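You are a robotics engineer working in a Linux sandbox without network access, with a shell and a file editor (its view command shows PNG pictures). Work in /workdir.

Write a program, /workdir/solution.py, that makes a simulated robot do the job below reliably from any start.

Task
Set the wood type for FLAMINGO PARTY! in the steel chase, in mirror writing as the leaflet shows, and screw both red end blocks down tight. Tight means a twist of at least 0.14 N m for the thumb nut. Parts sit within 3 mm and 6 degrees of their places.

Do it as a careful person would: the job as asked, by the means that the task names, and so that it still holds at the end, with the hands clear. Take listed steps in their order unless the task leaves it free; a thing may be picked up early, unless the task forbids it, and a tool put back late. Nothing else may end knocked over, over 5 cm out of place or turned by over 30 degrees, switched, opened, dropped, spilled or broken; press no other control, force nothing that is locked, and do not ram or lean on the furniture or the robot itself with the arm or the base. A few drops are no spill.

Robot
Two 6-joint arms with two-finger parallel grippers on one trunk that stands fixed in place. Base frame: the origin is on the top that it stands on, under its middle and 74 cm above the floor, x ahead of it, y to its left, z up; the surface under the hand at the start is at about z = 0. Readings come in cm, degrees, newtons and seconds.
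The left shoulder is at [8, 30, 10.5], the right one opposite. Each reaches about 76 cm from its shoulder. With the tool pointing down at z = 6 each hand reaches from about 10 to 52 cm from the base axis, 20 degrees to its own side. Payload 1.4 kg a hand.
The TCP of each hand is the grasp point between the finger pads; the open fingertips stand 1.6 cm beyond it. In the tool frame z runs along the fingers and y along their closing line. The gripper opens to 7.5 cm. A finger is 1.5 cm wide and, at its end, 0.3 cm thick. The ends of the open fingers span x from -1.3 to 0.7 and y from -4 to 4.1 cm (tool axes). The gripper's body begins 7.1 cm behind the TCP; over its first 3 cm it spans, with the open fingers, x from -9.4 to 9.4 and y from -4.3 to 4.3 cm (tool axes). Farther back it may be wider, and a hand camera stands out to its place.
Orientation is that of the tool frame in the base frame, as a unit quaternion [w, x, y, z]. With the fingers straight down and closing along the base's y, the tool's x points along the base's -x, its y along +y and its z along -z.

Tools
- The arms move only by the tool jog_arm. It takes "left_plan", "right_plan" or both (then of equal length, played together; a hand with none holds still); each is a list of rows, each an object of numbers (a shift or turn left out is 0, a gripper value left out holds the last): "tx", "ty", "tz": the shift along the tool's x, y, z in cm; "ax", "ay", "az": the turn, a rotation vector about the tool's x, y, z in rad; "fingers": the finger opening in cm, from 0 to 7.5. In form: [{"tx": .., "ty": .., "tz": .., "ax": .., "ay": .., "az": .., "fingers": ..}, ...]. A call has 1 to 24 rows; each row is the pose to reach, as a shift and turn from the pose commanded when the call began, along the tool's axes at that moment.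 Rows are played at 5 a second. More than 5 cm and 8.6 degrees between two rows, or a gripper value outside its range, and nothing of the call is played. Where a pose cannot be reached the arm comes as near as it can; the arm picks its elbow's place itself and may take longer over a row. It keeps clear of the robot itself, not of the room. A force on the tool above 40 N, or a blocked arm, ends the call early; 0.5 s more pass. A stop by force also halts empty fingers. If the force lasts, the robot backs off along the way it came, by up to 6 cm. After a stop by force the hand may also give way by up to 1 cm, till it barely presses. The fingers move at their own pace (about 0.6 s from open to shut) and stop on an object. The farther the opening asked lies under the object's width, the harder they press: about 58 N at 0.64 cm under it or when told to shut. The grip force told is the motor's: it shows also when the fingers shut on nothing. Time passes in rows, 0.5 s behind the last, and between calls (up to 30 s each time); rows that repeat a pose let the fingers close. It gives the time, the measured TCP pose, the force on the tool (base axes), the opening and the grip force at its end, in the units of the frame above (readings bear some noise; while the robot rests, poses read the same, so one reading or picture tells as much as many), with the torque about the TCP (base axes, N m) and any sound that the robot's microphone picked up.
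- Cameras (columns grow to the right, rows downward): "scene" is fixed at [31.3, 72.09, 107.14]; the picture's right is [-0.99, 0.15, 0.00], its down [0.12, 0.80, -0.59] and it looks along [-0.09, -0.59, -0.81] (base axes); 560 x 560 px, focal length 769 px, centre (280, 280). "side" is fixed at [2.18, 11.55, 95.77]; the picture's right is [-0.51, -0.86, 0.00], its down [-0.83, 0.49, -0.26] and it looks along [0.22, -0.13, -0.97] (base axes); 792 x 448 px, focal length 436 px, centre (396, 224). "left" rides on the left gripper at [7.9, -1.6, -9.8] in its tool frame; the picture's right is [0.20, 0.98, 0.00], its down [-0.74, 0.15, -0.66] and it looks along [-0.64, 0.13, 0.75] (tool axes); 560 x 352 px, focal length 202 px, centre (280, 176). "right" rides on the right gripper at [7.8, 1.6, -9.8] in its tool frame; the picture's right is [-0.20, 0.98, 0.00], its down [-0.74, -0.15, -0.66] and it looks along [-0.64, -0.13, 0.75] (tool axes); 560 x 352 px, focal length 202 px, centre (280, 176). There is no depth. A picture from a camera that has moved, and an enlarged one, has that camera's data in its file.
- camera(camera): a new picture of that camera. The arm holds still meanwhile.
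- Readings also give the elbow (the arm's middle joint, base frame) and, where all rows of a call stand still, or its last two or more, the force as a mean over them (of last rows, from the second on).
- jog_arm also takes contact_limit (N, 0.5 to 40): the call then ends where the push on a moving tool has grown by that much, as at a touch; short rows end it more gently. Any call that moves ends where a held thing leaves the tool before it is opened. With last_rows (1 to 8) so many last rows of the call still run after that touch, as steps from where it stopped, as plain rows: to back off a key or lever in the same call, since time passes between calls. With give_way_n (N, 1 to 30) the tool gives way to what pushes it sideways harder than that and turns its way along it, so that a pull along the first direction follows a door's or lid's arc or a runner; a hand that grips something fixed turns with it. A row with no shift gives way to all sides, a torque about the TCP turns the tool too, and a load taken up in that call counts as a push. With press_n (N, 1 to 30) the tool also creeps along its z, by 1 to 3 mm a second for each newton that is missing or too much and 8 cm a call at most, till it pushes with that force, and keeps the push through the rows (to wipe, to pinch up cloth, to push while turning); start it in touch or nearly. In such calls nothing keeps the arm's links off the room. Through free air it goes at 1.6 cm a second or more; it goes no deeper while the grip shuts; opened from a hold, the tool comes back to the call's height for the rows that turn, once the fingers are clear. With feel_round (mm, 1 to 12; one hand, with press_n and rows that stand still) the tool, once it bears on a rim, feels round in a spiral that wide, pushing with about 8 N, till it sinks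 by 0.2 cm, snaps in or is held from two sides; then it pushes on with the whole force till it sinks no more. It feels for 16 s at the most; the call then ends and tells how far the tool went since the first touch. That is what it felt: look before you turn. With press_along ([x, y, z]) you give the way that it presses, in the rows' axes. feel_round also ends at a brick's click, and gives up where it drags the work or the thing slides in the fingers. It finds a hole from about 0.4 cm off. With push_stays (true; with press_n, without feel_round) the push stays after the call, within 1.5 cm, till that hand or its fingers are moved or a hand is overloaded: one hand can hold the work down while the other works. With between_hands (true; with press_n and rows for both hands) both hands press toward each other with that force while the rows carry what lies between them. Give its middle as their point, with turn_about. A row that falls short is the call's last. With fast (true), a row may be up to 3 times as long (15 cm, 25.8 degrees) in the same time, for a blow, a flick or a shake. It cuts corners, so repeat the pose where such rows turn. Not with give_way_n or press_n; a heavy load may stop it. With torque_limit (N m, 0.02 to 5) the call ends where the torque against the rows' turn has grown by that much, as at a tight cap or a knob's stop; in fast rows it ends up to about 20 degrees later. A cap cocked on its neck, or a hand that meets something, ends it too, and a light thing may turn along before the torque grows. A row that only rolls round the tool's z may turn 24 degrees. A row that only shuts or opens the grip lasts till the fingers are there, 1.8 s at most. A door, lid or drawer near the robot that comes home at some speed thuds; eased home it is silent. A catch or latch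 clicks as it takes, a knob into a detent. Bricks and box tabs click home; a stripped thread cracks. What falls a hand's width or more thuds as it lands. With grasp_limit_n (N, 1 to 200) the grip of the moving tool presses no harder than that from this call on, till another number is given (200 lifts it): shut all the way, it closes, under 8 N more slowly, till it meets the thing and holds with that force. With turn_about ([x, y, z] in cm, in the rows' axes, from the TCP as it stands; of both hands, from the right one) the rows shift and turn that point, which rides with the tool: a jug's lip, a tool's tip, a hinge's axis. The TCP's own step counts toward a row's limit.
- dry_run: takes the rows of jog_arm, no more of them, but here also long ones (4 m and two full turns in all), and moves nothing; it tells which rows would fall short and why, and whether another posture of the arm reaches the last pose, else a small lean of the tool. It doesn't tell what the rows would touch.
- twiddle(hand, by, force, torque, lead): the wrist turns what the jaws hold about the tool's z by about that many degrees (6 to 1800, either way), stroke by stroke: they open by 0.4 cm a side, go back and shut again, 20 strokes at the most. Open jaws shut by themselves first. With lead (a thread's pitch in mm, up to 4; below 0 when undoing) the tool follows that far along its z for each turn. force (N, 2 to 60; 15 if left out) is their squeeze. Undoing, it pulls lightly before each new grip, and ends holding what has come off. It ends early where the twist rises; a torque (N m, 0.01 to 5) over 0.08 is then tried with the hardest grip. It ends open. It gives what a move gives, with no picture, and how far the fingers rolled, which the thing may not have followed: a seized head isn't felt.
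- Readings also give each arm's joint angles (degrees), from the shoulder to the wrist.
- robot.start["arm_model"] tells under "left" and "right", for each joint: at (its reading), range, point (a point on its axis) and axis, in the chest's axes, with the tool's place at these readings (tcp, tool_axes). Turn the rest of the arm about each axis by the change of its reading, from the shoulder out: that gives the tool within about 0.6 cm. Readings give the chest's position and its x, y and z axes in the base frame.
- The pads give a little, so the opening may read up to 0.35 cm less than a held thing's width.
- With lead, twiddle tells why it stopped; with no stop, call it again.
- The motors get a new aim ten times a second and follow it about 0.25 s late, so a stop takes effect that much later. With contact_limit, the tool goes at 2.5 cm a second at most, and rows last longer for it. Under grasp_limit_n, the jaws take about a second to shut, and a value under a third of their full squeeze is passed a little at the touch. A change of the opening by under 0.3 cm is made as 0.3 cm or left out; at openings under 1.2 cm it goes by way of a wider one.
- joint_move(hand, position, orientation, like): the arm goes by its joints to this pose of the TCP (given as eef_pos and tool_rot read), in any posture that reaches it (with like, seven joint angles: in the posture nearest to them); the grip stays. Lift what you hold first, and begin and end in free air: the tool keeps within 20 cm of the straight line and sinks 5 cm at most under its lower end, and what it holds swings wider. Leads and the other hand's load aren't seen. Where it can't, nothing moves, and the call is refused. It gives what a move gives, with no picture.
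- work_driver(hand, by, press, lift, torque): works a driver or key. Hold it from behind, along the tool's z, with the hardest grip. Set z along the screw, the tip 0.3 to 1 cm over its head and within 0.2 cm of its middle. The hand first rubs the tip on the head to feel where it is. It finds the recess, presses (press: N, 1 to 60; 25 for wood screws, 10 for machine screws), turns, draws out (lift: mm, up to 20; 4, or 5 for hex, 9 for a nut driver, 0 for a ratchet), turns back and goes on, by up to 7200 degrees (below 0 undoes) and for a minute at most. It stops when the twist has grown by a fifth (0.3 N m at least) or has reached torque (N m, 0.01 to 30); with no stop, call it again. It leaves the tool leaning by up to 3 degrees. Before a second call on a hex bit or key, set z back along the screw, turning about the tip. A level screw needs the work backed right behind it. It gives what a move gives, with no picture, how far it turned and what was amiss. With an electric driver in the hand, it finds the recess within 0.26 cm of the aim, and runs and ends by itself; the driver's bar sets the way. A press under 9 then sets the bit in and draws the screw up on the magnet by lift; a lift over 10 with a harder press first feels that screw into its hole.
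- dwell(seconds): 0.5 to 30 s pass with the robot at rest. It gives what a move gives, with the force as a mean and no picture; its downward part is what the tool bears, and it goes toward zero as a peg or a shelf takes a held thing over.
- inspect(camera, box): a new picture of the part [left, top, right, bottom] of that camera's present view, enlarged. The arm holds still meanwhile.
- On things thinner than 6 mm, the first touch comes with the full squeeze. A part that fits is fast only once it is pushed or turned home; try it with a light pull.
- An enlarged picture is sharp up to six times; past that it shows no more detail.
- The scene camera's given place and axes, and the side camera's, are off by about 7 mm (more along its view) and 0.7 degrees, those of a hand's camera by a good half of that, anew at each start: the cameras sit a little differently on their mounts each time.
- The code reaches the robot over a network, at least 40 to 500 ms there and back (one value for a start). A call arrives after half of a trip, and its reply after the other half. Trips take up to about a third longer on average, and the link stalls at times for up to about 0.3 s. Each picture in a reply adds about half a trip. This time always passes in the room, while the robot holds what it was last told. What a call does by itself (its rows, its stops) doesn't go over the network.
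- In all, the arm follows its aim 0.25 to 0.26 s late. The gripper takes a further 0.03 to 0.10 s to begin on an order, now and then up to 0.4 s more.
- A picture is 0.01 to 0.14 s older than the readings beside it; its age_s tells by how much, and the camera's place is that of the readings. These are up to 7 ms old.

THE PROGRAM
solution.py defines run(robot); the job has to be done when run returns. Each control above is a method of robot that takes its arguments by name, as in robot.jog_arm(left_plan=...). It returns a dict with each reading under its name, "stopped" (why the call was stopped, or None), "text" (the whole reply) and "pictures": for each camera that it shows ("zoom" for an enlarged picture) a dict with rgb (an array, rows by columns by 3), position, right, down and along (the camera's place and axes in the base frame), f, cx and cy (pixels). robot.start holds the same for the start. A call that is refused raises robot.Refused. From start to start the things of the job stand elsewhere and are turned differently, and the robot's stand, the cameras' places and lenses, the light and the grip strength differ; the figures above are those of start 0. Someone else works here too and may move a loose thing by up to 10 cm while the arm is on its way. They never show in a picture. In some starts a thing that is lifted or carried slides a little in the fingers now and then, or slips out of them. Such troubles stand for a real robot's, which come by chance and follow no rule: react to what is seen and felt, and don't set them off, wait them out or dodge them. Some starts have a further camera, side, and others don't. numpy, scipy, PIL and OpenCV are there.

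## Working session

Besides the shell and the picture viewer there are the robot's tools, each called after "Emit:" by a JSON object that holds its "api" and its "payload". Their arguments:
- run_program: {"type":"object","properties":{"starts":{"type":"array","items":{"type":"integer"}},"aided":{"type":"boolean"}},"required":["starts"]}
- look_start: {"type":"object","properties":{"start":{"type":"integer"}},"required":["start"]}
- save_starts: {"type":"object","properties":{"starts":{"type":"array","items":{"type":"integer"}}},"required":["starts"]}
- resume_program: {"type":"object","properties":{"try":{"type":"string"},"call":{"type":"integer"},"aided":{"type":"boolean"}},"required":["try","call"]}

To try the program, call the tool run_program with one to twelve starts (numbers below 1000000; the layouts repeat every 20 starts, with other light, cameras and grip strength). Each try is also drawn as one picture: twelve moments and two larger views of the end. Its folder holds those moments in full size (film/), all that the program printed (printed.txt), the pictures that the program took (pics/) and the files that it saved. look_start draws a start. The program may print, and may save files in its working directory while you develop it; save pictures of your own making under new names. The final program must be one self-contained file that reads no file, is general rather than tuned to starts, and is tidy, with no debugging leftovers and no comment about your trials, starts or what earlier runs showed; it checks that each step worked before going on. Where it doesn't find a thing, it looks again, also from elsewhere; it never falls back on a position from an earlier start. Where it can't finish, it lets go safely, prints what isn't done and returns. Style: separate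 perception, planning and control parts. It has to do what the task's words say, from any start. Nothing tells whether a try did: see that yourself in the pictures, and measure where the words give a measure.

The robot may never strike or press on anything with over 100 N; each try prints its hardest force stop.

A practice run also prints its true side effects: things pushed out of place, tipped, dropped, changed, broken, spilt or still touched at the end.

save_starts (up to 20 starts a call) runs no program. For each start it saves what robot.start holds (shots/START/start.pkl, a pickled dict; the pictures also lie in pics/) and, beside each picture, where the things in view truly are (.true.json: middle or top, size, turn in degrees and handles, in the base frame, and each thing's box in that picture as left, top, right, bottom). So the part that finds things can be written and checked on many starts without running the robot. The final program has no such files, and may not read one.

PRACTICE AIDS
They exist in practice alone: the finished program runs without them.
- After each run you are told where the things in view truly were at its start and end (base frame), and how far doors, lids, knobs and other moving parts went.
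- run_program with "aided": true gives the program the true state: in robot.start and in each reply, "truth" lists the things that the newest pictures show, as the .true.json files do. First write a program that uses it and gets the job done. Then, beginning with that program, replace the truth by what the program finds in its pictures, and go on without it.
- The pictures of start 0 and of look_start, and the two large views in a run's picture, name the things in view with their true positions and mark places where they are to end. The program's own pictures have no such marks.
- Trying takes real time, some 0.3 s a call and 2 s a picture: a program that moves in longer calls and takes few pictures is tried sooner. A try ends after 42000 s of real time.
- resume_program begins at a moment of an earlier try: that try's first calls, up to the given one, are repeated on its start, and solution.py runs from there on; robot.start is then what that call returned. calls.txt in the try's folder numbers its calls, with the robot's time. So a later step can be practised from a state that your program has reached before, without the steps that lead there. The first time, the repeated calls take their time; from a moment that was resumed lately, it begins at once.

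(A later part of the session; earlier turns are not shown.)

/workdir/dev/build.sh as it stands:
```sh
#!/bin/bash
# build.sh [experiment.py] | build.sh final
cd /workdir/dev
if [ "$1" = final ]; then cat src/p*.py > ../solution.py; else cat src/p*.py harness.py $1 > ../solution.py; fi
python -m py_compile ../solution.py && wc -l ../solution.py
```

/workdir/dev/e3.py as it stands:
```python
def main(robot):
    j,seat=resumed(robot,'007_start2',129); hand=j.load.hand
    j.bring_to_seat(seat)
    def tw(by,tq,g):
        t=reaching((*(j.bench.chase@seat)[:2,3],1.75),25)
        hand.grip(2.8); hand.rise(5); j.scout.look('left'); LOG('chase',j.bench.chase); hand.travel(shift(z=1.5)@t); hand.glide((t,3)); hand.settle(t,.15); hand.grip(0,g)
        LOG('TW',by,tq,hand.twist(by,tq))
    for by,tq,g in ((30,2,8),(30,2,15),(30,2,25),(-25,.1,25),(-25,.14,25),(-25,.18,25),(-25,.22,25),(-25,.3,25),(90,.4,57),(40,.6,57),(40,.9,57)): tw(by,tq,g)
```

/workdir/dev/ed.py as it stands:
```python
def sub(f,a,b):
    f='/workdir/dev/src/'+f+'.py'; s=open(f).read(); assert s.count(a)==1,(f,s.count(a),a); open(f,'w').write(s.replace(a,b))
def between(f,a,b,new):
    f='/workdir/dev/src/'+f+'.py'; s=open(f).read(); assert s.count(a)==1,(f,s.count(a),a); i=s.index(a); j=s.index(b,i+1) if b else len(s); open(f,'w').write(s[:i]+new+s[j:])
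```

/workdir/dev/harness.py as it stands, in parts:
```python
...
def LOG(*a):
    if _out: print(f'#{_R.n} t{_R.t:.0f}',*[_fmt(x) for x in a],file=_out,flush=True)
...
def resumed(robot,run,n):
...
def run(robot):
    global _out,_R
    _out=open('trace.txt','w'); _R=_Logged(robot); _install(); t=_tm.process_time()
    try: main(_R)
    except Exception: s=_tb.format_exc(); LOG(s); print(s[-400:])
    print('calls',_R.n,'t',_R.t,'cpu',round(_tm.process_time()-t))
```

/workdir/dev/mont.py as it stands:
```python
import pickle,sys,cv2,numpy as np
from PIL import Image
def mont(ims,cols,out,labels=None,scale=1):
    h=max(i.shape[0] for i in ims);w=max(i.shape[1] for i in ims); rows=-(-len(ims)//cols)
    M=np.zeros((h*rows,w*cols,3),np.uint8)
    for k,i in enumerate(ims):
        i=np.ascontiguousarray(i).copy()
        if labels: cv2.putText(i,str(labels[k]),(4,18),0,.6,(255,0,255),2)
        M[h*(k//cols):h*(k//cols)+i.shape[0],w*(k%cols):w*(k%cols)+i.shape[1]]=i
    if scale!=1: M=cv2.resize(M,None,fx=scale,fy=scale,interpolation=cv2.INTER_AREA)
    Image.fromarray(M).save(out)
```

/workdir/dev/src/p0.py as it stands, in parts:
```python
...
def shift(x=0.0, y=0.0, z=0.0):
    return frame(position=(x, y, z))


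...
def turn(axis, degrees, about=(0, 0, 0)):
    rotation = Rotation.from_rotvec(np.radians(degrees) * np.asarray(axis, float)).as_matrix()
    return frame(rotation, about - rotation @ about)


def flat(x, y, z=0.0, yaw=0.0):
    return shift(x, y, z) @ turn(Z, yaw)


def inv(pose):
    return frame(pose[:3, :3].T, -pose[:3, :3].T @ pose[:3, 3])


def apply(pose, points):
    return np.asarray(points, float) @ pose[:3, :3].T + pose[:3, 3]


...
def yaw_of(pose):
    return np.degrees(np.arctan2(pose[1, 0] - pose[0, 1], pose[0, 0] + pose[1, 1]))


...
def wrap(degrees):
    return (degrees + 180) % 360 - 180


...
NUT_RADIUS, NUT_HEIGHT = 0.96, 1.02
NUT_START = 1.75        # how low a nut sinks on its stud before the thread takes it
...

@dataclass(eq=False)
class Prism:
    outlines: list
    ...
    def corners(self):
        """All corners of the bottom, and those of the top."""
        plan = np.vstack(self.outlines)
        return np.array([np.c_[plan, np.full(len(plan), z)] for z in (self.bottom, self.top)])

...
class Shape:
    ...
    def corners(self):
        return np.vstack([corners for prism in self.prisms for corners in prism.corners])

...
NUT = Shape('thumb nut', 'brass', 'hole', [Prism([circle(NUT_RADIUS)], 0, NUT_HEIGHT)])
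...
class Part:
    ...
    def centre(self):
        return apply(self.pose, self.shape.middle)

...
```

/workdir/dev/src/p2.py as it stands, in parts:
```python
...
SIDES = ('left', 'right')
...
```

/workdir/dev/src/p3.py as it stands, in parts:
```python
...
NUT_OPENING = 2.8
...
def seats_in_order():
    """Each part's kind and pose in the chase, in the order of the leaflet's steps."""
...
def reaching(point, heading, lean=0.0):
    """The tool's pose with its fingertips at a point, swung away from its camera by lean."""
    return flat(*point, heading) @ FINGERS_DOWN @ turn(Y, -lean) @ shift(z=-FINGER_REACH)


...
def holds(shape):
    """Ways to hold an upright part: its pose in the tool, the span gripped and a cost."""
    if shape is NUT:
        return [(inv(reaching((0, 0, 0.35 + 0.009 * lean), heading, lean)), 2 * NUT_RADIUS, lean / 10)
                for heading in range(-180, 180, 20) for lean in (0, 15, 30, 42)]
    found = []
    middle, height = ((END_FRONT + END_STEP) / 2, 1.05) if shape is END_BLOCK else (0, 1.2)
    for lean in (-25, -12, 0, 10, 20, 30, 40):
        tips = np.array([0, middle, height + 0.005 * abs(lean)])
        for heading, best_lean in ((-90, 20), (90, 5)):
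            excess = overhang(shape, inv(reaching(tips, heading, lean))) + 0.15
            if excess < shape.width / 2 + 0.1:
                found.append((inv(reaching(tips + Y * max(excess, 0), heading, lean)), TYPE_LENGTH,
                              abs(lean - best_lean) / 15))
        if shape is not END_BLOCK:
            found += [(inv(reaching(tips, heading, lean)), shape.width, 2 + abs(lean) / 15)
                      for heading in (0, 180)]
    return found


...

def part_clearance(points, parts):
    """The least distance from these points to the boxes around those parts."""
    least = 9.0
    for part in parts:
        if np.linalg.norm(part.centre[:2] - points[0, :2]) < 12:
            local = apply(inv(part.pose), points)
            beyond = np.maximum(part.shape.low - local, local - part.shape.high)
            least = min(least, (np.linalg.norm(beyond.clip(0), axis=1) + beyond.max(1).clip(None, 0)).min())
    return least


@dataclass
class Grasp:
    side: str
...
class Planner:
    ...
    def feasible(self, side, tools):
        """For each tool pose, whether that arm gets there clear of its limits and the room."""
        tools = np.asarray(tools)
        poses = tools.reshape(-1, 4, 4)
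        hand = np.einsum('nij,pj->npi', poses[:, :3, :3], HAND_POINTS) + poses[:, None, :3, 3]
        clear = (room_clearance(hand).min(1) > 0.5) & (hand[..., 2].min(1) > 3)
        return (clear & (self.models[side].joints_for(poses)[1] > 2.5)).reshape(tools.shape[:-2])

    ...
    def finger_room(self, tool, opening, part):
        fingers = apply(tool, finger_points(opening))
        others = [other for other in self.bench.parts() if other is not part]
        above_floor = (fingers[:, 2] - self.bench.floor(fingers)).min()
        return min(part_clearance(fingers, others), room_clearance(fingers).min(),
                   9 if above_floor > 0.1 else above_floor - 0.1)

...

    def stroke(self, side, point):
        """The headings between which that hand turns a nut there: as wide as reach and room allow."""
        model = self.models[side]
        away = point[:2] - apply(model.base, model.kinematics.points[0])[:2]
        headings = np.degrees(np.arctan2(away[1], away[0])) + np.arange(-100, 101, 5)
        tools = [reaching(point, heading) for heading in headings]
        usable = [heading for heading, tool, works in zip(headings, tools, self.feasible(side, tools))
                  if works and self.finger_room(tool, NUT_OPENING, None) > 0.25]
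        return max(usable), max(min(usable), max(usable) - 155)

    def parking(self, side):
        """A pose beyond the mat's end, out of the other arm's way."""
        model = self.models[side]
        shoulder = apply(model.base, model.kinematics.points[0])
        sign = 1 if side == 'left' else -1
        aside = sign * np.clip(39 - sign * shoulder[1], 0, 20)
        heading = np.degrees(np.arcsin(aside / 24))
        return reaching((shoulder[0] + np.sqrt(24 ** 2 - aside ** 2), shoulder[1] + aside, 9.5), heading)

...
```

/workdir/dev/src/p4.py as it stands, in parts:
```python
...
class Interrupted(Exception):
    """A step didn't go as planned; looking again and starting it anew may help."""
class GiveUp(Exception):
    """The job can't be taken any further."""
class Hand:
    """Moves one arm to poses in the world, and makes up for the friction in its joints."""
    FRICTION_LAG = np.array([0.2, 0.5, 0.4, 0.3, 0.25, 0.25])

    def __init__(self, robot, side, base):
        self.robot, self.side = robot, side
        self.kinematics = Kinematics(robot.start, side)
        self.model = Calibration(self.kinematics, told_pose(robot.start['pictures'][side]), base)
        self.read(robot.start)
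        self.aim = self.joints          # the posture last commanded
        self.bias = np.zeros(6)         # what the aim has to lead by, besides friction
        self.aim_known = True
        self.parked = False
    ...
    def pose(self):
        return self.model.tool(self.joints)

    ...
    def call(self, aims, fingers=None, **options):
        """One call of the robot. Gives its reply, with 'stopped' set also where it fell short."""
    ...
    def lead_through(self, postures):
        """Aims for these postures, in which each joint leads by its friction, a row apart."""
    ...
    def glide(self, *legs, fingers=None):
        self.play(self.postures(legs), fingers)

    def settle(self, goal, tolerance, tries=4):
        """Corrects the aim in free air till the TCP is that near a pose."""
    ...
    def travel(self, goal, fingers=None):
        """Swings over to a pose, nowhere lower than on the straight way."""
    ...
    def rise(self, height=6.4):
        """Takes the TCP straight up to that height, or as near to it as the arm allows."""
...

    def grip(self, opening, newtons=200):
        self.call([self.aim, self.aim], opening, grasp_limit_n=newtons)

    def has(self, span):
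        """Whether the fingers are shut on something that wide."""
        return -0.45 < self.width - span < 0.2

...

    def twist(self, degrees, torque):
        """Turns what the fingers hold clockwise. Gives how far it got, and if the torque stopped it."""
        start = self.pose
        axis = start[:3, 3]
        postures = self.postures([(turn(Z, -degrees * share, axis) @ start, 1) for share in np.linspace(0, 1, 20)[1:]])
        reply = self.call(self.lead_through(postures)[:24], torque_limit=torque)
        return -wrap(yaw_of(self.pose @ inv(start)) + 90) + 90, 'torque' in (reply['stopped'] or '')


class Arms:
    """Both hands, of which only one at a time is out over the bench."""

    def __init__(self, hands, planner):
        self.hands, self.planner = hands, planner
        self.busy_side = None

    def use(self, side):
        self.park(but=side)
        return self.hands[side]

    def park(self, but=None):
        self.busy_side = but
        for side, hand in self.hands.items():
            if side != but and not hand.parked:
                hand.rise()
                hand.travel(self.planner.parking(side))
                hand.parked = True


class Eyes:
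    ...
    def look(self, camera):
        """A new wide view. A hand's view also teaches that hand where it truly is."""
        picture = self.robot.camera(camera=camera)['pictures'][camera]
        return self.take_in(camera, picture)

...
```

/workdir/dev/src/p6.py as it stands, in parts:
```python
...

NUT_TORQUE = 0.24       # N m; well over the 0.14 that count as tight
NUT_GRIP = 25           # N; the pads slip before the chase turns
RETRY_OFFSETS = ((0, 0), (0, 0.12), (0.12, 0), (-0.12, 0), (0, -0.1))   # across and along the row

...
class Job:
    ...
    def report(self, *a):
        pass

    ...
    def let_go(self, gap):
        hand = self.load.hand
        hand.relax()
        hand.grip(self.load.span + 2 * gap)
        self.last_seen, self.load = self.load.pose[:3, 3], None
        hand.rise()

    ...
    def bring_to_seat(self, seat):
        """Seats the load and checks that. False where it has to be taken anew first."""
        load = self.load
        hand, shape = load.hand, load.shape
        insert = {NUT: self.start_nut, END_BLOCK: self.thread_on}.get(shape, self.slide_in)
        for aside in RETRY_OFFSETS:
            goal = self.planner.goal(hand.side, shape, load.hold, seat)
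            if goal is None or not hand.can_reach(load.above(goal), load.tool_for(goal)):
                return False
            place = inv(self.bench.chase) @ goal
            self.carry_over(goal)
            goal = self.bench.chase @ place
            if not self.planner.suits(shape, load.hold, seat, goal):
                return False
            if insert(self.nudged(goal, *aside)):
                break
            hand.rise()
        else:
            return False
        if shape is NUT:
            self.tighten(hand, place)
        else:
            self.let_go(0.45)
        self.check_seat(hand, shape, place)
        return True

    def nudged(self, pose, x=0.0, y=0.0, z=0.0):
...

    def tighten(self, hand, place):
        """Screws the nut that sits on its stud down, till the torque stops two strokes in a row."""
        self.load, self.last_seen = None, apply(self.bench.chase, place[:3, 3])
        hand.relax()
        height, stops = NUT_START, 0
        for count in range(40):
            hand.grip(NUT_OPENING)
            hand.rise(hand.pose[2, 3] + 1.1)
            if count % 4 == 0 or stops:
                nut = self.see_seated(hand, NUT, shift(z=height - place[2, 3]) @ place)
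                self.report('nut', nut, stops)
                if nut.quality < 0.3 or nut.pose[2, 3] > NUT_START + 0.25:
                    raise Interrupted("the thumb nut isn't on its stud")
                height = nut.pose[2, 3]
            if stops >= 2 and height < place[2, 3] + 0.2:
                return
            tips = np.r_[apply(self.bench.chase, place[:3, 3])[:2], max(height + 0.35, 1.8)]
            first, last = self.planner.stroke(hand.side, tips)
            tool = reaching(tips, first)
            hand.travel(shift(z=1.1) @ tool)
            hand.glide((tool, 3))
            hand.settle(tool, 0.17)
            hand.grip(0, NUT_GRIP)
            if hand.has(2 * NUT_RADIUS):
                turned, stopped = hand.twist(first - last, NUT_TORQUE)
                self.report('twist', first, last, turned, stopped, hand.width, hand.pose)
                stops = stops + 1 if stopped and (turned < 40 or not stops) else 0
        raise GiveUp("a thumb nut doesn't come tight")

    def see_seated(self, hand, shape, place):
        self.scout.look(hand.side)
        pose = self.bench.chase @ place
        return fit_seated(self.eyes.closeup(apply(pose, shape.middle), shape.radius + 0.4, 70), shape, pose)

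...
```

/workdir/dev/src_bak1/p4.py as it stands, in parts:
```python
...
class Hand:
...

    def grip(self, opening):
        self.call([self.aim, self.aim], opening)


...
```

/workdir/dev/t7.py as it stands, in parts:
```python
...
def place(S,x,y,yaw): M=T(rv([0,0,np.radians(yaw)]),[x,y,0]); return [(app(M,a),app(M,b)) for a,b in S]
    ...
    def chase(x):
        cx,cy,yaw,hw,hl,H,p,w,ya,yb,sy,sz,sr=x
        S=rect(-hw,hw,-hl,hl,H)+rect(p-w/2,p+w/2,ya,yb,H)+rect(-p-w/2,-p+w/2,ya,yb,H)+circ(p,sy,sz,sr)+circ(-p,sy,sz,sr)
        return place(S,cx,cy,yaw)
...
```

```bash
cd /workdir/dev; grep "report\|TW\|! \|Error\|RAISED\| chase" ../runs/010_start2/trace.txt | cut -c1-220
```

```text
#6 t216 report  lowered [-2.29 8.43 1.76 y-40.2 t0.3] [-2.28 8.49 1.35 y-40.0 t0.0] -> None
#11 t220 report  nut <thumb nut q0.64 [-2.22 8.48 1.76 y-39.9 t2.5]> 0 -> None
ValueError: max() iterable argument is empty
```

```bash
cd /workdir/dev; python - <<'E'
from ed import *
between('p3',"def part_clearance(","@dataclass\nclass Grasp",'''def part_clearance(points, parts):
    """The least distance from these points to those parts, each taken as a few boxes."""
    least = 9.0
    for part in parts:
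        if np.linalg.norm(part.centre[:2] - points[0, :2]) < 12:
            local = apply(inv(part.pose), points)
            for prism in part.shape.prisms:
                beyond = np.maximum(prism.corners.min((0, 1)) - local, local - prism.corners.max((0, 1)))
                least = min(least, (np.linalg.norm(beyond.clip(0), axis=1) + beyond.max(1).clip(None, 0)).min())
    return least


''')
sub('p3',"self.finger_room(tool, NUT_OPENING, None) > 0.25]","self.finger_room(tool, NUT_OPENING, None) > 0.3]")
E
./build.sh e3.py; python - <<'E'
from lib import *
st=pickle.load(open(f'../shots/2/start.pkl','rb'))
class R: start=st
for n in (2,5,18,3,11):
  R.start=pickle.load(open(f'../shots/{n}/start.pkl','rb')); j=Job(R); j.bench.chase=flat(-5,.19); j.bench.seated=seats_in_order()[:18]
  for sd in SIDES:
    for x in (-2.3,-7.7):
      try: print(n,sd,x,np.round(j.planner.stroke(sd,np.array([x,8.5,1.8]))),end=' | ')
      except ValueError: print(n,sd,x,None,end=' | ')
  print()
E
```

```text
2102 ../solution.py
2 left -2.3 [ 58. -97.] | 2 left -7.7 [  50. -105.] | 2 right -2.3 [134.  94.] | 2 right -7.7 [135.  45.] | 
5 left -2.3 [ 56. -99.] | 5 left -7.7 [  50. -105.] | 5 right -2.3 [135.  45.] | 5 right -7.7 [136.  46.] | 
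18 left -2.3 [  48. -107.] | 18 left -7.7 [ -72. -107.] | 18 right -2.3 [136.  46.] | 18 right -7.7 [132.  47.] | 
3 left -2.3 [ 62. -93.] | 3 left -7.7 [ 56. -99.] | 3 right -2.3 [134. 129.] | 3 right -7.7 [135.  45.] | 
11 left -2.3 [ 68. -87.] | 11 left -7.7 [ 61. -94.] | 11 right -2.3 None | 11 right -7.7 None | 
```

Emit:
{"api": "resume_program", "payload": {"try": "007_start2", "call": 129}}

```text
start 2: the program ran to its end; ended at 936 s after 273 calls; force stops 0; side effects: ty nut1 is still touched; picture: runs/011_start2/film.png
truly, at the start (base frame, cm): type chase middle [26.2, 0.7, 1.7], turned -90.0 degrees; letter block middle [21.7, -21.6, 1.8], turned -90.0 degrees; letter block middle [28.7, -16.0, 1.8], turned -90.0 degrees; letter block middle [35.7, 22.6, 1.8], turned -90.0 degrees; letter block middle [28.7, -21.6, 1.8], turned -90.0 degrees; letter block middle [43.9, 9.0, 1.8], turned -99.0 degrees; letter block middle [28.7, -27.2, 1.8], turned -90.0 degrees; letter block middle [35.7, -21.6, 1.8], turned -90.0 degrees; letter block middle [28.7, 22.6, 1.8], turned -90.0 degrees; flamingo block middle [28.7, 28.2, 1.8], turned -90.0 degrees; letter block middle [21.7, 17.0, 1.8], turned -90.0 degrees; letter block middle [20.2, -28.1, 1.8], turned 158.0 degrees; letter block middle [28.7, 17.0, 1.8], turned -90.0 degrees; letter block middle [21.7, -16.0, 1.8], turned -90.0 degrees; letter block middle [21.7, 28.2, 1.8], turned -90.0 degrees; exclamation block middle [35.7, -16.0, 1.8], turned -90.0 degrees
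truly, at the end (base frame, cm): type chase middle [26.3, 0.7, 1.7], turned -91.0 degrees; letter block middle [28.7, -16.0, 1.8], turned -90.0 degrees; letter block middle [35.7, 22.6, 1.8], turned -90.0 degrees; letter block middle [28.7, -21.6, 1.8], turned -90.0 degrees; letter block middle [43.9, 9.0, 1.8], turned -99.0 degrees; letter block middle [28.7, -27.2, 1.8], turned -90.0 degrees; letter block middle [35.7, -21.6, 1.8], turned -90.0 degrees; letter block middle [28.7, 22.6, 1.8], turned -90.0 degrees; flamingo block middle [28.7, 28.2, 1.8], turned -90.0 degrees; letter block middle [21.7, 17.0, 1.8], turned -90.0 degrees; letter block middle [20.2, -28.1, 1.8], turned 158.0 degrees; letter block middle [28.7, 17.0, 1.8], turned -90.0 degrees; letter block middle [21.7, 28.2, 1.8], turned -90.0 degrees; exclamation block middle [35.7, -16.0, 1.8], turned -90.0 degrees; balloon block middle [21.7, 22.6, 1.8], turned -90.0 degrees; end block middle [23.8, 7.9, 2.0], turned -91.0 degrees
; return fn(j,*a)
                                    ~~^^^^^^
  File "solution.py", line 2022, in w
    try: r=fn(*a,**k)
           ~~^^^^^^^^
  File "solution.py", line 1879, in bring_to_seat
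    self.tighten(hand, place)
    ~~~~~~~~~~~~^^^^^^^^^^^^^
  File "solution.py", line 1966, in tighten
    raise GiveUp("a thumb nut doesn't come tight")
<run_path>.GiveUp: a thumb nut doesn't come tight

calls 273 t 936.3 cpu 12
```

```bash
cd /workdir/dev; grep "report\|TW\|! \|Error\|RAISED\| chase" ../runs/011_start2/trace.txt | cut -c1-200
```

```text
#6 t216 report  lowered [-2.23 8.51 1.75 y-39.9 t0.2] [-2.28 8.49 1.35 y-40.0 t0.0] -> None
#11 t220 report  nut <thumb nut q0.65 [-2.25 8.48 1.77 y-40.1 t3.0]> 0 -> None
#16 t235   ! jog_arm None {} (0.07 0.13 0.04) (-0.02 0.00 -0.01)
#16 t235 report  twist 56.27 -98.73 154.52 False 1.88 [-2.44 8.51 3.65 y-98.4 t0.8] -> None
#24 t254   ! jog_arm None {} (-0.05 0.09 0.02) (0.00 0.00 -0.04)
#24 t254 report  twist 56.27 -98.73 154.83 False 1.85 [-2.42 8.37 3.81 y-98.7 t0.9] -> None
#30 t271   ! jog_arm None {} (0.01 0.04 0.04) (0.02 0.00 0.03)
#30 t271 report  twist 56.27 -98.73 154.86 False 1.85 [-2.45 8.46 3.73 y-98.4 t0.7] -> None
#36 t287   ! jog_arm None {} (0.07 0.02 0.07) (0.03 0.02 -0.01)
#36 t287 report  twist 56.27 -98.73 154.85 False 1.85 [-2.41 8.46 3.65 y-98.4 t0.6] -> None
#40 t290 report  nut <thumb nut q0.68 [-2.30 8.46 1.63 y-40.1 t2.3]> 0 -> None
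#44 t305   ! jog_arm None {} (0.01 0.14 0.00) (0.00 -0.04 0.02)
#44 t305 report  twist 56.21 -98.79 154.69 False 1.85 [-2.36 8.53 3.58 y-98.4 t0.6] -> None
#50 t321   ! jog_arm None {} (-0.02 0.07 0.05) (0.00 0.00 0.02)
#50 t321 report  twist 56.21 -98.79 154.57 False 1.85 [-2.36 8.49 3.49 y-98.4 t0.7] -> None
#56 t338   ! jog_arm None {} (0.05 -0.01 0.03) (-0.02 0.02 -0.03)
#56 t338 report  twist 56.21 -98.79 154.85 False 1.85 [-2.35 8.55 3.41 y-98.6 t0.6] -> None
#62 t354   ! jog_arm None {} (0.00 -0.04 0.05) (0.00 -0.04 0.01)
#62 t354 report  twist 56.21 -98.79 154.74 False 1.85 [-2.35 8.51 3.62 y-98.6 t0.8] -> None
#66 t357 report  nut <thumb nut q0.66 [-2.27 8.45 1.46 y-40.1 t2.9]> 0 -> None
#73 t376   ! jog_arm None {} (0.04 0.01 0.06) (0.00 -0.04 0.02)
#73 t376 report  twist 56.23 -98.77 154.42 False 1.85 [-2.33 8.58 3.50 y-98.4 t0.5] -> None
#79 t393   ! jog_arm None {} (-0.01 0.04 0.04) (0.00 -0.04 0.01)
#79 t393 report  twist 56.23 -98.77 154.43 False 1.88 [-2.32 8.58 3.52 y-98.0 t0.7] -> None
#85 t409   ! jog_arm None {} (0.03 0.08 0.04) (0.02 0.01 -0.02)
#85 t409 report  twist 56.23 -98.77 154.60 False 1.91 [-2.31 8.60 3.55 y-98.3 t0.8] -> None
#91 t426   ! jog_arm None {} (0.05 -0.04 0.02) (-0.01 -0.01 -0.03)
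#91 t426 report  twist 56.23 -98.77 154.41 False 1.85 [-2.31 8.56 3.58 y-98.2 t0.3] -> None
#95 t429 report  nut <thumb nut q0.60 [-2.26 8.44 1.29 y-40.4 t2.2]> 0 -> None
#99 t443   ! jog_arm None {} (-0.02 0.01 0.04) (0.01 0.01 0.02)
#99 t443 report  twist 56.23 -98.77 154.45 False 1.85 [-2.30 8.55 3.49 y-97.9 t0.6] -> None
#105 t460   ! jog_arm None {} (0.06 -0.07 0.01) (-0.01 0.00 -0.02)
#105 t460 report  twist 56.23 -98.77 154.50 False 1.85 [-2.29 8.56 3.58 y-98.1 t0.7] -> None
#111 t478   ! jog_arm None {} (0.01 0.09 0.08) (0.02 -0.01 0.00)
#111 t478 report  twist 56.23 -98.77 153.70 False 1.88 [-2.28 8.63 3.48 y-97.3 t0.5] -> None
#117 t497   ! jog_arm None {} (-0.02 0.09 0.10) (0.01 0.01 0.00)
#117 t497 report  twist 56.23 -98.77 153.85 False 1.91 [-2.26 8.60 3.35 y-97.5 t0.7] -> None
#121 t499 report  nut <thumb nut q0.56 [-2.20 8.47 1.24 y-40.4 t1.5]> 0 -> None
#125 t516   ! jog_arm None {} (-0.02 -0.06 0.06) (-0.01 0.00 -0.01)
#125 t516 report  twist 56.29 -98.71 153.71 False 1.91 [-2.28 8.66 3.53 y-97.1 t0.4] -> None
#131 t535   ! jog_arm None {} (0.01 0.04 0.11) (0.01 -0.01 -0.02)
#131 t535 report  twist 56.29 -98.71 153.81 False 1.91 [-2.25 8.63 3.59 y-97.1 t0.6] -> None
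#137 t554   ! jog_arm None {} (-0.04 -0.07 0.09) (0.01 -0.01 0.01)
#137 t554 report  twist 56.29 -98.71 153.73 False 1.91 [-2.27 8.62 3.53 y-97.3 t0.7] -> None
#143 t572   ! jog_arm None {} (-0.05 0.05 0.10) (0.00 0.03 0.03)
#143 t572 report  twist 56.29 -98.71 153.88 False 1.91 [-2.31 8.59 3.26 y-97.5 t0.7] -> None
#147 t574 report  nut <thumb nut q0.60 [-2.19 8.45 1.22 y-40.5 t2.1]> 0 -> None
#151 t591   ! jog_arm None {} (-0.01 -0.02 0.07) (0.03 0.01 -0.02)
#151 t591 report  twist 56.30 -98.70 153.70 False 1.91 [-2.23 8.59 3.31 y-97.5 t0.5] -> None
#157 t609   ! jog_arm None {} (0.01 0.08 0.10) (0.00 0.00 -0.02)
#157 t609 report  twist 56.30 -98.70 153.87 False 1.91 [-2.24 8.59 3.51 y-97.4 t0.6] -> None
#163 t628   ! jog_arm None {} (0.03 0.00 0.12) (-0.01 -0.02 -0.02)
#163 t628 report  twist 56.30 -98.70 153.85 False 1.91 [-2.21 8.65 3.56 y-97.5 t0.4] -> None
#169 t646   ! jog_arm None {} (0.01 0.01 0.11) (0.01 0.01 0.01)
#169 t646 report  twist 56.30 -98.70 153.46 False 1.91 [-2.21 8.51 3.54 y-96.8 t0.6] -> None
#173 t648 report  nut <thumb nut q0.59 [-2.14 8.39 1.18 y-40.9 t1.6]> 0 -> None
#177 t665   ! jog_arm None {} (-0.03 -0.09 0.06) (0.03 0.00 -0.01)
#177 t665 report  twist 56.30 -98.70 153.36 False 1.91 [-2.17 8.52 3.53 y-97.3 t0.4] -> None
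#183 t683   ! jog_arm None {} (0.00 0.04 0.16) (0.03 0.00 0.02)
#183 t683 report  twist 56.30 -98.70 153.69 False 1.91 [-2.13 8.57 3.37 y-97.5 t0.3] -> None
#189 t701   ! jog_arm None {} (0.00 0.02 0.11) (-0.01 0.03 0.00)
#189 t701 report  twist 56.30 -98.70 153.70 False 1.91 [-2.11 8.58 3.58 y-97.4 t0.5] -> None
#195 t720   ! jog_arm None {} (-0.03 0.01 0.15) (0.01 -0.02 -0.01)
#195 t720 report  twist 56.30 -98.70 153.46 False 1.91 [-2.14 8.53 3.48 y-97.2 t0.8] -> None
#199 t723 report  nut <thumb nut q0.60 [-2.08 8.39 1.19 y-40.8 t1.6]> 0 -> None
#203 t739   ! jog_arm None {} (0.00 0.03 0.13) (0.02 -0.03 -0.01)
#203 t739 report  twist 56.37 -98.63 153.62 False 1.91 [-2.11 8.57 3.22 y-97.2 t0.6] -> None
#209 t757   ! jog_arm None {} (0.03 -0.09 0.12) (0.00 0.01 0.03)
#209 t757 report  twist 56.37 -98.63 153.62 False 1.91 [-2.13 8.54 3.47 y-97.3 t0.5] -> None
#215 t775   ! jog_arm None {} (-0.01 -0.09 0.12) (-0.01 0.01 0.05)
#215 t775 report  twist 56.37 -98.63 153.61 False 1.91 [-2.15 8.52 3.51 y-97.2 t0.6] -> None
#221 t793   ! jog_arm None {} (-0.01 0.01 0.15) (0.01 -0.03 -0.03)
#221 t793 report  twist 56.37 -98.63 153.39 False 1.88 [-2.11 8.50 3.45 y-96.7 t0.4] -> None
#225 t796 report  nut <thumb nut q0.57 [-2.04 8.39 1.21 y-41.3 t1.3]> 0 -> None
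#229 t813   ! jog_arm None {} (0.01 0.06 0.17) (-0.01 0.01 0.02)
#229 t813 report  twist 56.41 -98.59 153.47 False 1.88 [-2.09 8.54 3.51 y-96.8 t0.8] -> None
#235 t830   ! jog_arm None {} (-0.01 -0.01 0.20) (-0.01 0.00 0.02)
#235 t830 report  twist 56.41 -98.59 153.63 False 1.88 [-2.10 8.57 3.57 y-97.2 t0.7] -> None
#241 t848   ! jog_arm None {} (-0.01 -0.01 0.18) (-0.01 0.00 0.01)
#241 t848 report  twist 56.41 -98.59 153.22 False 1.88 [-2.04 8.58 3.48 y-96.5 t0.2] -> None
#247 t864   ! jog_arm stopped in row 13 (left hand): the held thing left the tool; the commanded pose is now the measured one {} (0.00 0.00 0.01) (-0.03 0.01 -0.01)
#247 t864 report  twist 56.41 -98.59 95.52 False 0.00 [-1.12 7.49 3.62 y-38.8 t3.3] -> None
#251 t867 report  nut <thumb nut q0.58 [-2.03 8.39 1.21 y-41.3 t2.4]> 0 -> None
#255 t882   ! jog_arm None {} (0.01 0.11 0.15) (0.02 0.05 0.02)
#255 t882 report  twist 56.35 -98.65 153.41 False 1.88 [-2.15 8.48 3.50 y-97.0 t1.0] -> None
#261 t900   ! jog_arm None {} (0.01 0.02 0.15) (0.00 0.00 -0.01)
#261 t900 report  twist 56.35 -98.65 153.39 False 1.88 [-2.15 8.53 3.47 y-96.8 t0.8] -> None
#267 t918   ! jog_arm None {} (0.00 -0.05 0.17) (-0.01 -0.01 0.00)
#267 t918 report  twist 56.35 -98.65 153.48 False 1.88 [-2.12 8.52 3.45 y-97.1 t0.6] -> None
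#273 t936   ! jog_arm None {} (0.00 -0.03 0.19) (-0.02 -0.02 -0.01)
#273 t936 report  twist 56.35 -98.65 153.18 False 1.88 [-2.11 8.49 3.38 y-96.2 t0.8] -> None
#273 t936 bring_to_seat RAISED GiveUp("a thumb nut doesn't come tight")
```

```bash
cd /workdir/dev; python - <<'E'
from ed import *
between('p3',"    def stroke(self","    def parking(self",'''    def stroke(self, tips):
        """The hand that best turns a nut with its fingertips there, and its first and last heading."""
        options = []
        for side, model in self.models.items():
            away = tips[:2] - apply(model.base, model.kinematics.points[0])[:2]
            headings = np.degrees(np.arctan2(away[1], away[0])) + np.arange(-100, 101, 5)
            tools = np.array([reaching(tips, heading) for heading in headings])
            works = self.feasible(side, [(tool, shift(z=1.5) @ tool) for tool in tools]).all(1)
            ends = [(heading, min(self.finger_room(tool, NUT_OPENING, None), 0.4))
                    for heading, tool in zip(headings[works], tools[works])]
            options += [(first - last + 400 * room + 100 * last_room - np.linalg.norm(away), side, first, last)
                        for first, room in ends for last, last_room in ends if 30 <= first - last <= 170]
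        return max(options)[1:] if options else None

''')
between('p4',"    def twist(self","class Arms:",'''    def twist(self, degrees, torque):
        """Turns what the fingers hold clockwise. Gives how far it got, and if that torque was met."""
        start = self.pose
        angles = np.linspace(0, -degrees, 2 + int(abs(degrees) / 7.8))[1:]
        postures = self.postures([(turn(Z, angle, start[:3, 3]) @ start, 1) for angle in angles])
        reply = self.call(self.lead_through(postures)[:24], torque_limit=torque)
        slipping_at = reply[f'{self.side}_torque'][2] - self.ROLL_FRICTION
        met = 'torque' in (reply['stopped'] or '') or slipping_at > torque
        return 90 - wrap(yaw_of(self.pose @ inv(start)) + 90), met


''')
sub('p4',"0.25, 0.25])\n","0.25, 0.25])\n    ROLL_FRICTION = 0.04    # N m\n")
sub('p4',"""    def grip(self, opening, newtons=200):
        self.call([self.aim, self.aim], opening, grasp_limit_n=newtons)""","""    def grip(self, opening):
        self.call([self.aim, self.aim], opening)""")
between('p6',"NUT_TORQUE =","RETRY_OFFSETS","NUT_TORQUE = 0.2        # N m; well over the 0.14 that count as tight\n")
between('p6',"    def tighten(","    def see_seated(",'''    def tighten(self, hand, place):
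        """Screws the nut that sits on its stud down, till two strokes in a row meet the torque."""
        height, stops = NUT_START, 0
        for count in range(40):
            if count % 4 == 0 or stops:
                nut = self.see_seated(hand, NUT, shift(z=height - place[2, 3]) @ place)
                self.report('nut', nut, stops)
                if nut.quality < 0.3 or nut.pose[2, 3] > NUT_START + 0.25:
                    raise Interrupted("the thumb nut isn't on its stud")
                height = nut.pose[2, 3]
                if stops >= 2 and height < place[2, 3] + 0.2:
                    return
                tips = np.r_[apply(self.bench.chase, place[:3, 3])[:2], max(height + 0.3, 1.72)]
                stroke = self.planner.stroke(tips)
                if stroke is None:
                    raise GiveUp('no hand can turn a thumb nut')
            side, first, last = stroke
            hand, tool = self.arms.use(side), reaching(tips, first)
            hand.travel(shift(z=1.2) @ tool, fingers=NUT_OPENING)
            hand.glide((tool, 3))
            hand.settle(tool, 0.15)
            hand.grip(0)
            if hand.has(2 * NUT_RADIUS):
                turned, met = hand.twist(40 if stops else first - last, NUT_TORQUE)
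                self.report('twist', side, first, last, turned, met, hand.width, hand.pose)
                stops = stops + 1 if met else 0
            hand.grip(NUT_OPENING)
            hand.rise(tool[2, 3] + 1.2)
        raise GiveUp("a thumb nut doesn't come tight")

''')
sub('p6','''        if shape is NUT:
            self.tighten(hand, place)
        else:
            self.let_go(0.45)
''','''        self.let_go(0.45)
        if shape is NUT:
            self.tighten(hand, place)
''')
E
cat > e3.py <<'E'
def main(robot):
    j,seat=resumed(robot,'007_start2',129); hand=j.load.hand
    j.bring_to_seat(seat)
    def tw(by,tq):
        t=reaching((*(j.bench.chase@seat)[:2,3],1.7),25)
        hand.grip(2.8); hand.rise(5); j.scout.look('left'); LOG('chase',j.bench.chase); hand.travel(shift(z=1.5)@t); hand.glide((t,3)); hand.settle(t,.15); hand.grip(0)
        LOG('TW',by,tq,hand.twist(by,tq))
    for by,tq in ((-25,.1),(-25,.14),(-25,.18),(-25,.22),(-25,.3),(-25,2),(90,.25),(40,.3),(40,2),(90,2),(-25,2),(-25,2)): tw(by,tq)
    hand.grip(2.8); hand.rise(5)
E
./build.sh e3.py
```

```text
2109 ../solution.py
```

Emit:
{"api": "resume_program", "payload": {"try": "007_start2", "call": 129}}

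```text
start 2: the program ran to its end; ended at 621 s after 218 calls; force stops 0; side effects: none; picture: runs/012_start2/film.png
truly, at the start (base frame, cm): type chase middle [26.2, 0.7, 1.7], turned -90.0 degrees; letter block middle [21.7, -21.6, 1.8], turned -90.0 degrees; letter block middle [28.7, -16.0, 1.8], turned -90.0 degrees; letter block middle [35.7, 22.6, 1.8], turned -90.0 degrees; letter block middle [28.7, -21.6, 1.8], turned -90.0 degrees; letter block middle [43.9, 9.0, 1.8], turned -99.0 degrees; letter block middle [28.7, -27.2, 1.8], turned -90.0 degrees; letter block middle [35.7, -21.6, 1.8], turned -90.0 degrees; letter block middle [28.7, 22.6, 1.8], turned -90.0 degrees; flamingo block middle [28.7, 28.2, 1.8], turned -90.0 degrees; letter block middle [21.7, 17.0, 1.8], turned -90.0 degrees; letter block middle [20.2, -28.1, 1.8], turned 158.0 degrees; letter block middle [28.7, 17.0, 1.8], turned -90.0 degrees; letter block middle [21.7, -16.0, 1.8], turned -90.0 degrees; letter block middle [21.7, 28.2, 1.8], turned -90.0 degrees; exclamation block middle [35.7, -16.0, 1.8], turned -90.0 degrees
truly, at the end (base frame, cm): type chase middle [26.2, 0.7, 1.7], turned -90.0 degrees; letter block middle [21.7, -21.6, 1.8], turned -90.0 degrees; letter block middle [35.7, 22.6, 1.8], turned -90.0 degrees; letter block middle [28.7, -21.6, 1.8], turned -90.0 degrees; letter block middle [43.9, 9.0, 1.8], turned -99.0 degrees; letter block middle [28.7, -27.2, 1.8], turned -90.0 degrees; letter block middle [35.7, -21.6, 1.8], turned -90.0 degrees; letter block middle [28.7, 22.6, 1.8], turned -90.0 degrees; flamingo block middle [28.7, 28.2, 1.8], turned -90.0 degrees; letter block middle [21.7, 17.0, 1.8], turned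 -90.0 degrees; letter block middle [20.2, -28.1, 1.8], turned 158.0 degrees; letter block middle [28.7, 17.0, 1.8], turned -90.0 degrees; letter block middle [21.7, 28.2, 1.8], turned -90.0 degrees; exclamation block middle [35.7, -16.0, 1.8], turned -90.0 degrees; balloon block middle [21.7, 22.6, 1.8], turned -90.0 degrees; end block middle [23.5, 7.9, 2.0], turned -90.0 degrees
calls 218 t 620.5 cpu 8
```

```bash
cd /workdir/dev; grep "report\|TW\|! \|Error\|RAISED\| chase" ../runs/012_start2/trace.txt | cut -c1-170 | tail -52 | sed 's/ -> None//; s/(left hand)//; s/; the commanded.*one//' | cut -d' ' -f2-
```

```text
t393   ! jog_arm None {} (-0.03 0.19 0.04) (-0.01 -0.01 -0.01)
t393 report  twist left 56.19 -103.81 159.49 False 1.88 [-2.33 8.65 3.51 y-103.0 t1.0]
t409   ! jog_arm None {} (-0.03 0.14 0.00) (-0.02 -0.01 0.02)
t409 report  twist left 56.19 -103.81 159.49 False 1.82 [-2.35 8.72 3.54 y-103.2 t0.9]
t426   ! jog_arm None {} (-0.04 0.21 0.02) (-0.01 0.02 -0.02)
t426 report  twist left 56.19 -103.81 159.45 False 1.88 [-2.30 8.68 3.50 y-103.1 t0.7]
t428 report  nut <thumb nut q0.60 [-2.30 8.46 1.24 y-40.4 t2.7]> 0
t444   ! jog_arm None {} (0.09 0.00 0.06) (-0.02 0.03 0.01)
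t444 report  twist left 56.19 -103.81 159.65 False 1.82 [-2.36 8.69 3.48 y-103.4 t0.8]
t458   ! jog_arm stopped in row 9 : the torque grew by the amount asked {} (0.01 -0.02 -0.01) (-0.01 0.01 -0.0
t458 report  twist left 56.19 -103.81 59.02 True 1.82 [-2.55 8.56 3.39 y-2.8 t0.6]
t461 report  nut <thumb nut q0.56 [-2.23 8.51 1.17 y-39.6 t1.5]> 1
t470   ! jog_arm stopped in row 3 : the torque grew by the amount asked {} (0.06 0.03 -0.02) (0.00 0.02 0.01)
t470 report  twist left 56.14 -103.86 2.36 True 1.85 [-2.41 8.43 3.39 y54.0 t0.2]
t472 report  nut <thumb nut q0.41 [-2.28 8.53 1.19 y-39.9 t1.4]> 2
t472 report  seated thumb nut [-0.    0.   -0.11] 0.53 0.39031824
t478 chase [-5.01 0.19 0.00 y-0.2 t0.0]
t484   ! jog_arm stopped in row 2 : the torque grew by the amount asked {} (0.11 0.04 0.08) (0.00 0.02 -0.01)
t484 TW -25 0.10 (-2.00 True)
t487 chase [-4.99 0.20 0.00 y-0.1 t0.0]
t499   ! jog_arm stopped in row 2 : the torque grew by the amount asked {} (-0.03 0.06 0.14) (-0.01 0.04 0.03)
t499 TW -25 0.14 (-3.31 True)
t502 chase [-5.00 0.20 0.00 y-0.1 t0.0]
t508   ! jog_arm stopped in row 3 : the torque grew by the amount asked {} (0.08 0.06 0.12) (0.00 0.06 0.00)
t508 TW -25 0.18 (-4.36 True)
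t511 chase [-4.99 0.21 0.00 y-0.1 t0.0]
t518   ! jog_arm stopped in row 3 : the torque grew by the amount asked {} (-0.01 0.01 0.10) (-0.03 0.02 -0.01
t518 TW -25 0.22 (-6.61 True)
t521 chase [-4.99 0.21 0.00 y-0.1 t0.0]
t528   ! jog_arm None {} (0.11 0.23 -0.06) (-0.02 -0.02 -0.01)
t528 TW -25 0.30 (-24.50 False)
t531 chase [-5.00 0.22 0.00 y-0.1 t0.0]
t538   ! jog_arm None {} (0.12 0.17 -0.02) (-0.02 0.04 0.00)
t538 TW -25 2 (-24.14 False)
t541 chase [-5.01 0.21 0.00 y-0.1 t0.0]
t549   ! jog_arm stopped in row 8 : the torque grew by the amount asked {} (-0.02 0.05 -0.04) (-0.04 0.00 0.00
t549 TW 90 0.25 (46.99 True)
t552 chase [-5.00 0.21 0.00 y-0.0 t0.0]
t562   ! jog_arm stopped in row 3 : the torque grew by the amount asked {} (-0.05 -0.01 -0.06) (0.00 0.01 -0.0
t562 TW 40 0.30 (3.27 True)
t565 chase [-4.99 0.22 0.00 y-0.1 t0.0]
t575   ! jog_arm None {} (0.07 0.00 0.06) (-0.02 -0.04 0.00)
t575 TW 40 2 (39.55 False)
t578 chase [-4.98 0.21 0.00 y-0.0 t0.0]
t591   ! jog_arm None {} (-0.01 0.01 0.42) (-0.01 0.00 0.02)
t591 TW 90 2 (86.88 False)
t594 chase [-4.98 0.22 0.00 y-0.0 t0.0]
t607   ! jog_arm None {} (-0.08 0.01 -0.05) (0.00 0.00 0.01)
t607 TW -25 2 (-23.86 False)
t610 chase [-5.00 0.22 0.00 y-0.2 t0.0]
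t618   ! jog_arm None {} (-0.08 -0.02 -0.06) (0.01 -0.02 -0.01)
t618 TW -25 2 (-23.64 False)
```

```bash
cd /workdir/dev; echo "" > e0.py; ./build.sh e0.py; sed -i "s/print(s\[-400:\])/print(s.strip().split('\\\\n')[-1][:200])/" harness.py; ./build.sh e0.py
```

```text
2101 ../solution.py
2101 ../solution.py
```

Emit:
{"api": "run_program", "payload": {"starts": [1,3,7,18]}}

```text
start 1: the program ran to its end; ended at 1312 s after 956 calls; force stops 0; side effects: none; picture: runs/013_start1/film.png
truly, at the start (base frame, cm): type chase middle [31.2, 0.7, 1.7], turned -90.0 degrees; letter block middle [26.7, -21.6, 1.8], turned -90.0 degrees; letter block middle [33.7, -16.0, 1.8], turned -90.0 degrees; letter block middle [40.7, 22.6, 1.8], turned -90.0 degrees; letter block middle [33.7, -21.6, 1.8], turned -90.0 degrees; letter block middle [40.7, 17.0, 1.8], turned -90.0 degrees; letter block middle [33.7, -27.2, 1.8], turned -90.0 degrees; letter block middle [40.7, -21.6, 1.8], turned -90.0 degrees; letter block middle [33.7, 22.6, 1.8], turned -90.0 degrees; flamingo block middle [33.7, 28.2, 1.8], turned -90.0 degrees; letter block middle [26.7, 17.0, 1.8], turned -90.0 degrees; letter block middle [23.4, -33.9, 1.5], turned -122.0 degrees; letter block middle [33.7, 17.0, 1.8], turned -90.0 degrees; letter block middle [26.7, -16.0, 1.8], turned -90.0 degrees; letter block middle [26.7, 28.2, 1.8], turned -90.0 degrees; exclamation block middle [41.5, -16.2, 1.8], turned 86.0 degrees
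truly, at the end (base frame, cm): type chase middle [31.2, 0.7, 1.7], turned -90.0 degrees; letter block middle [33.9, -7.9, 2.2], turned -90.0 degrees; letter block middle [33.9, -6.4, 2.2], turned -90.0 degrees; letter block middle [28.5, -4.0, 2.2], turned -90.0 degrees; letter block middle [33.9, -2.6, 2.2], turned -90.0 degrees; letter block middle [33.9, -0.9, 2.2], turned -90.0 degrees; letter block middle [33.9, 0.6, 2.2], turned -90.0 degrees; letter block middle [33.9, 2.5, 2.2], turned -90.0 degrees; letter block middle [33.9, 4.5, 2.2], turned -91.0 degrees; flamingo block middle [28.5, -7.7, 2.2], turned -90.0 degrees; letter block middle [28.5, -5.8, 2.2], turned -90.0 degrees; letter block middle [33.9, -4.6, 2.2], turned -90.0 degrees; letter block middle [28.5, -2.0, 2.2], turned -90.0 degrees; letter block middle [28.5, -0.2, 2.2], turned -90.0 degrees; letter block middle [28.5, 1.6, 2.2], turned -90.0 degrees; exclamation block middle [28.5, 3.2, 2.2], turned -90.0 degrees
calls 956 t 1311.6 cpu 89

start 3: the program ran to its end; ended at 1309 s after 939 calls; force stops 0; side effects: none; picture: runs/013_start3/film.png
truly, at the start (base frame, cm): type chase middle [31.2, 0.7, 1.7], turned -90.0 degrees; letter block middle [26.7, -21.6, 1.8], turned -90.0 degrees; letter block middle [33.7, -16.0, 1.8], turned -90.0 degrees; letter block middle [40.7, 22.6, 1.8], turned -90.0 degrees; letter block middle [33.7, -21.6, 1.8], turned -90.0 degrees; letter block middle [47.9, 10.0, 1.8], turned 25.0 degrees; letter block middle [36.3, -28.4, 1.8], turned -163.0 degrees; letter block middle [40.7, -21.6, 1.8], turned -90.0 degrees; letter block middle [33.7, 22.6, 1.8], turned -90.0 degrees; flamingo block middle [33.7, 28.2, 1.8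], turned -90.0 degrees; letter block middle [26.7, 17.0, 1.8], turned -90.0 degrees; letter block middle [22.6, -27.0, 1.8], turned 45.0 degrees; letter block middle [33.7, 17.0, 1.8], turned -90.0 degrees; letter block middle [26.7, -16.0, 1.8], turned -90.0 degrees; letter block middle [26.7, 28.2, 1.8], turned -90.0 degrees; exclamation block middle [40.7, -16.0, 1.8], turned -90.0 degrees
truly, at the end (base frame, cm): type chase middle [31.2, 0.7, 1.7], turned -90.0 degrees; letter block middle [33.9, -7.9, 2.2], turned -90.0 degrees; letter block middle [33.9, -6.4, 2.2], turned -90.0 degrees; letter block middle [33.9, -4.6, 2.2], turned -90.0 degrees; letter block middle [33.9, -2.6, 2.2], turned -90.0 degrees; letter block middle [33.9, -0.9, 2.2], turned -90.0 degrees; letter block middle [33.9, 0.6, 2.2], turned -90.0 degrees; letter block middle [33.9, 2.4, 2.2], turned -90.0 degrees; letter block middle [33.9, 4.4, 2.2], turned -90.0 degrees; flamingo block middle [28.5, -7.7, 2.2], turned -90.0 degrees; letter block middle [28.5, -5.8, 2.2], turned -90.0 degrees; letter block middle [28.5, -4.0, 2.2], turned -90.0 degrees; letter block middle [28.5, -2.0, 2.2], turned -90.0 degrees; letter block middle [28.6, -0.2, 2.2], turned -90.0 degrees; letter block middle [28.6, 1.6, 2.2], turned -90.0 degrees; exclamation block middle [28.5, 3.2, 2.2], turned -90.0 degrees
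calls 939 t 1309.0 cpu 83

start 7: the program ran to its end; ended at 561 s after 526 calls; force stops 0; side effects: ty is still touched; picture: runs/013_start7/film.png
truly, at the start (base frame, cm): type chase middle [31.9, -9.1, 1.7], turned -90.0 degrees; letter block middle [26.2, -30.0, 1.8], turned 20.0 degrees; letter block middle [34.3, -25.8, 1.8], turned -90.0 degrees; letter block middle [41.4, 12.8, 1.8], turned -90.0 degrees; letter block middle [34.3, -31.4, 1.8], turned -90.0 degrees; letter block middle [41.4, 7.2, 1.8], turned -90.0 degrees; letter block middle [34.3, -37.0, 1.8], turned -90.0 degrees; letter block middle [41.3, -31.4, 1.8], turned -90.0 degrees; letter block middle [34.4, 12.8, 1.8], turned -90.0 degrees; flamingo block middle [34.4, 18.4, 1.8], turned -90.0 degrees; letter block middle [27.4, 7.3, 1.8], turned -90.0 degrees; letter block middle [18.1, -42.6, 1.2], turned 28.0 degrees; letter block middle [34.4, 7.2, 1.8], turned -90.0 degrees; letter block middle [27.3, -25.7, 1.8], turned -90.0 degrees; letter block middle [27.4, 18.5, 1.8], turned -90.0 degrees; exclamation block middle [41.3, -25.8, 1.8], turned -90.0 degrees
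truly, at the end (base frame, cm): type chase middle [31.9, -9.0, 1.7], turned -90.0 degrees; letter block middle [34.6, -17.6, 2.2], turned -90.0 degrees; letter block middle [34.6, -16.1, 2.2], turned -90.0 degrees; letter block middle [41.4, 12.8, 1.8], turned -90.0 degrees; letter block middle [34.6, -12.2, 2.2], turned -90.0 degrees; letter block middle [40.7, -19.1, 5.2], turned 90.0 degrees; letter block middle [34.3, -36.9, 1.8], turned -90.0 degrees; letter block middle [41.3, -31.4, 1.8], turned -90.0 degrees; letter block middle [34.4, 12.9, 1.8], turned -90.0 degrees; flamingo block middle [34.4, 18.5, 1.8], turned -90.0 degrees; letter block middle [27.4, 7.3, 1.8], turned -90.0 degrees; letter block middle [34.6, -14.3, 2.2], turned -90.0 degrees; letter block middle [34.4, 7.3, 1.8], turned -90.0 degrees; letter block middle [27.3, -25.7, 1.8], turned -90.0 degrees; letter block middle [27.4, 18.5, 1.8], turned -90.0 degrees; exclamation block middle [41.3, -25.8, 1.8], turned -90.0 degrees
<run_path>.GiveUp: the I didn't go into its place
calls 526 t 560.6 cpu 59

start 18: the program ran to its end; ended at 1126 s after 1044 calls; force stops 0; side effects: none; picture: runs/013_start18/film.png
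truly, at the start (base frame, cm): type chase middle [31.2, -14.3, 1.7], turned -90.0 degrees; letter block middle [26.7, -36.6, 1.8], turned -90.0 degrees; letter block middle [33.7, -31.0, 1.8], turned -90.0 degrees; letter block middle [40.7, 7.6, 1.8], turned -90.0 degrees; letter block middle [31.2, -36.6, 1.8], turned -132.0 degrees; letter block middle [43.4, 1.4, 1.8], turned -58.0 degrees; letter block middle [33.7, -42.2, 1.8], turned -90.0 degrees; letter block middle [40.7, -36.6, 1.8], turned -90.0 degrees; letter block middle [33.7, 7.6, 1.8], turned -90.0 degrees; flamingo block middle [33.7, 13.2, 1.8], turned -90.0 degrees; letter block middle [26.7, 2.0, 1.8], turned -90.0 degrees; letter block middle [11.9, -43.3, 1.2], turned 177.0 degrees; letter block middle [33.7, 2.0, 1.8], turned -90.0 degrees; letter block middle [26.7, -31.0, 1.8], turned -90.0 degrees; letter block middle [26.7, 13.2, 1.8], turned -90.0 degrees; exclamation block middle [40.7, -31.0, 1.8], turned -90.0 degrees
truly, at the end (base frame, cm): type chase middle [31.2, -14.3, 1.7], turned -90.0 degrees; letter block middle [33.9, -22.9, 2.2], turned -90.0 degrees; letter block middle [33.9, -21.4, 2.2], turned -90.0 degrees; letter block middle [33.9, -19.6, 2.2], turned -90.0 degrees; letter block middle [33.9, -17.5, 2.2], turned -90.0 degrees; letter block middle [33.9, -15.9, 2.2], turned -90.0 degrees; letter block middle [33.9, -14.4, 2.2], turned -90.0 degrees; letter block middle [33.9, -12.6, 2.2], turned -90.0 degrees; letter block middle [33.9, -10.6, 2.2], turned -90.0 degrees; flamingo block middle [28.6, -22.7, 2.2], turned -90.0 degrees; letter block middle [28.6, -20.8, 2.2], turned -90.0 degrees; letter block middle [28.5, -19.0, 2.2], turned -90.0 degrees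; letter block middle [28.5, -17.0, 2.2], turned -90.0 degrees; letter block middle [28.5, -15.2, 2.2], turned -90.0 degrees; letter block middle [28.5, -13.4, 2.2], turned -90.0 degrees; exclamation block middle [28.5, -11.8, 2.2], turned -90.0 degrees
<run_path>.GiveUp: the thumb nut can't be found
calls 1044 t 1126.0 cpu 98
```

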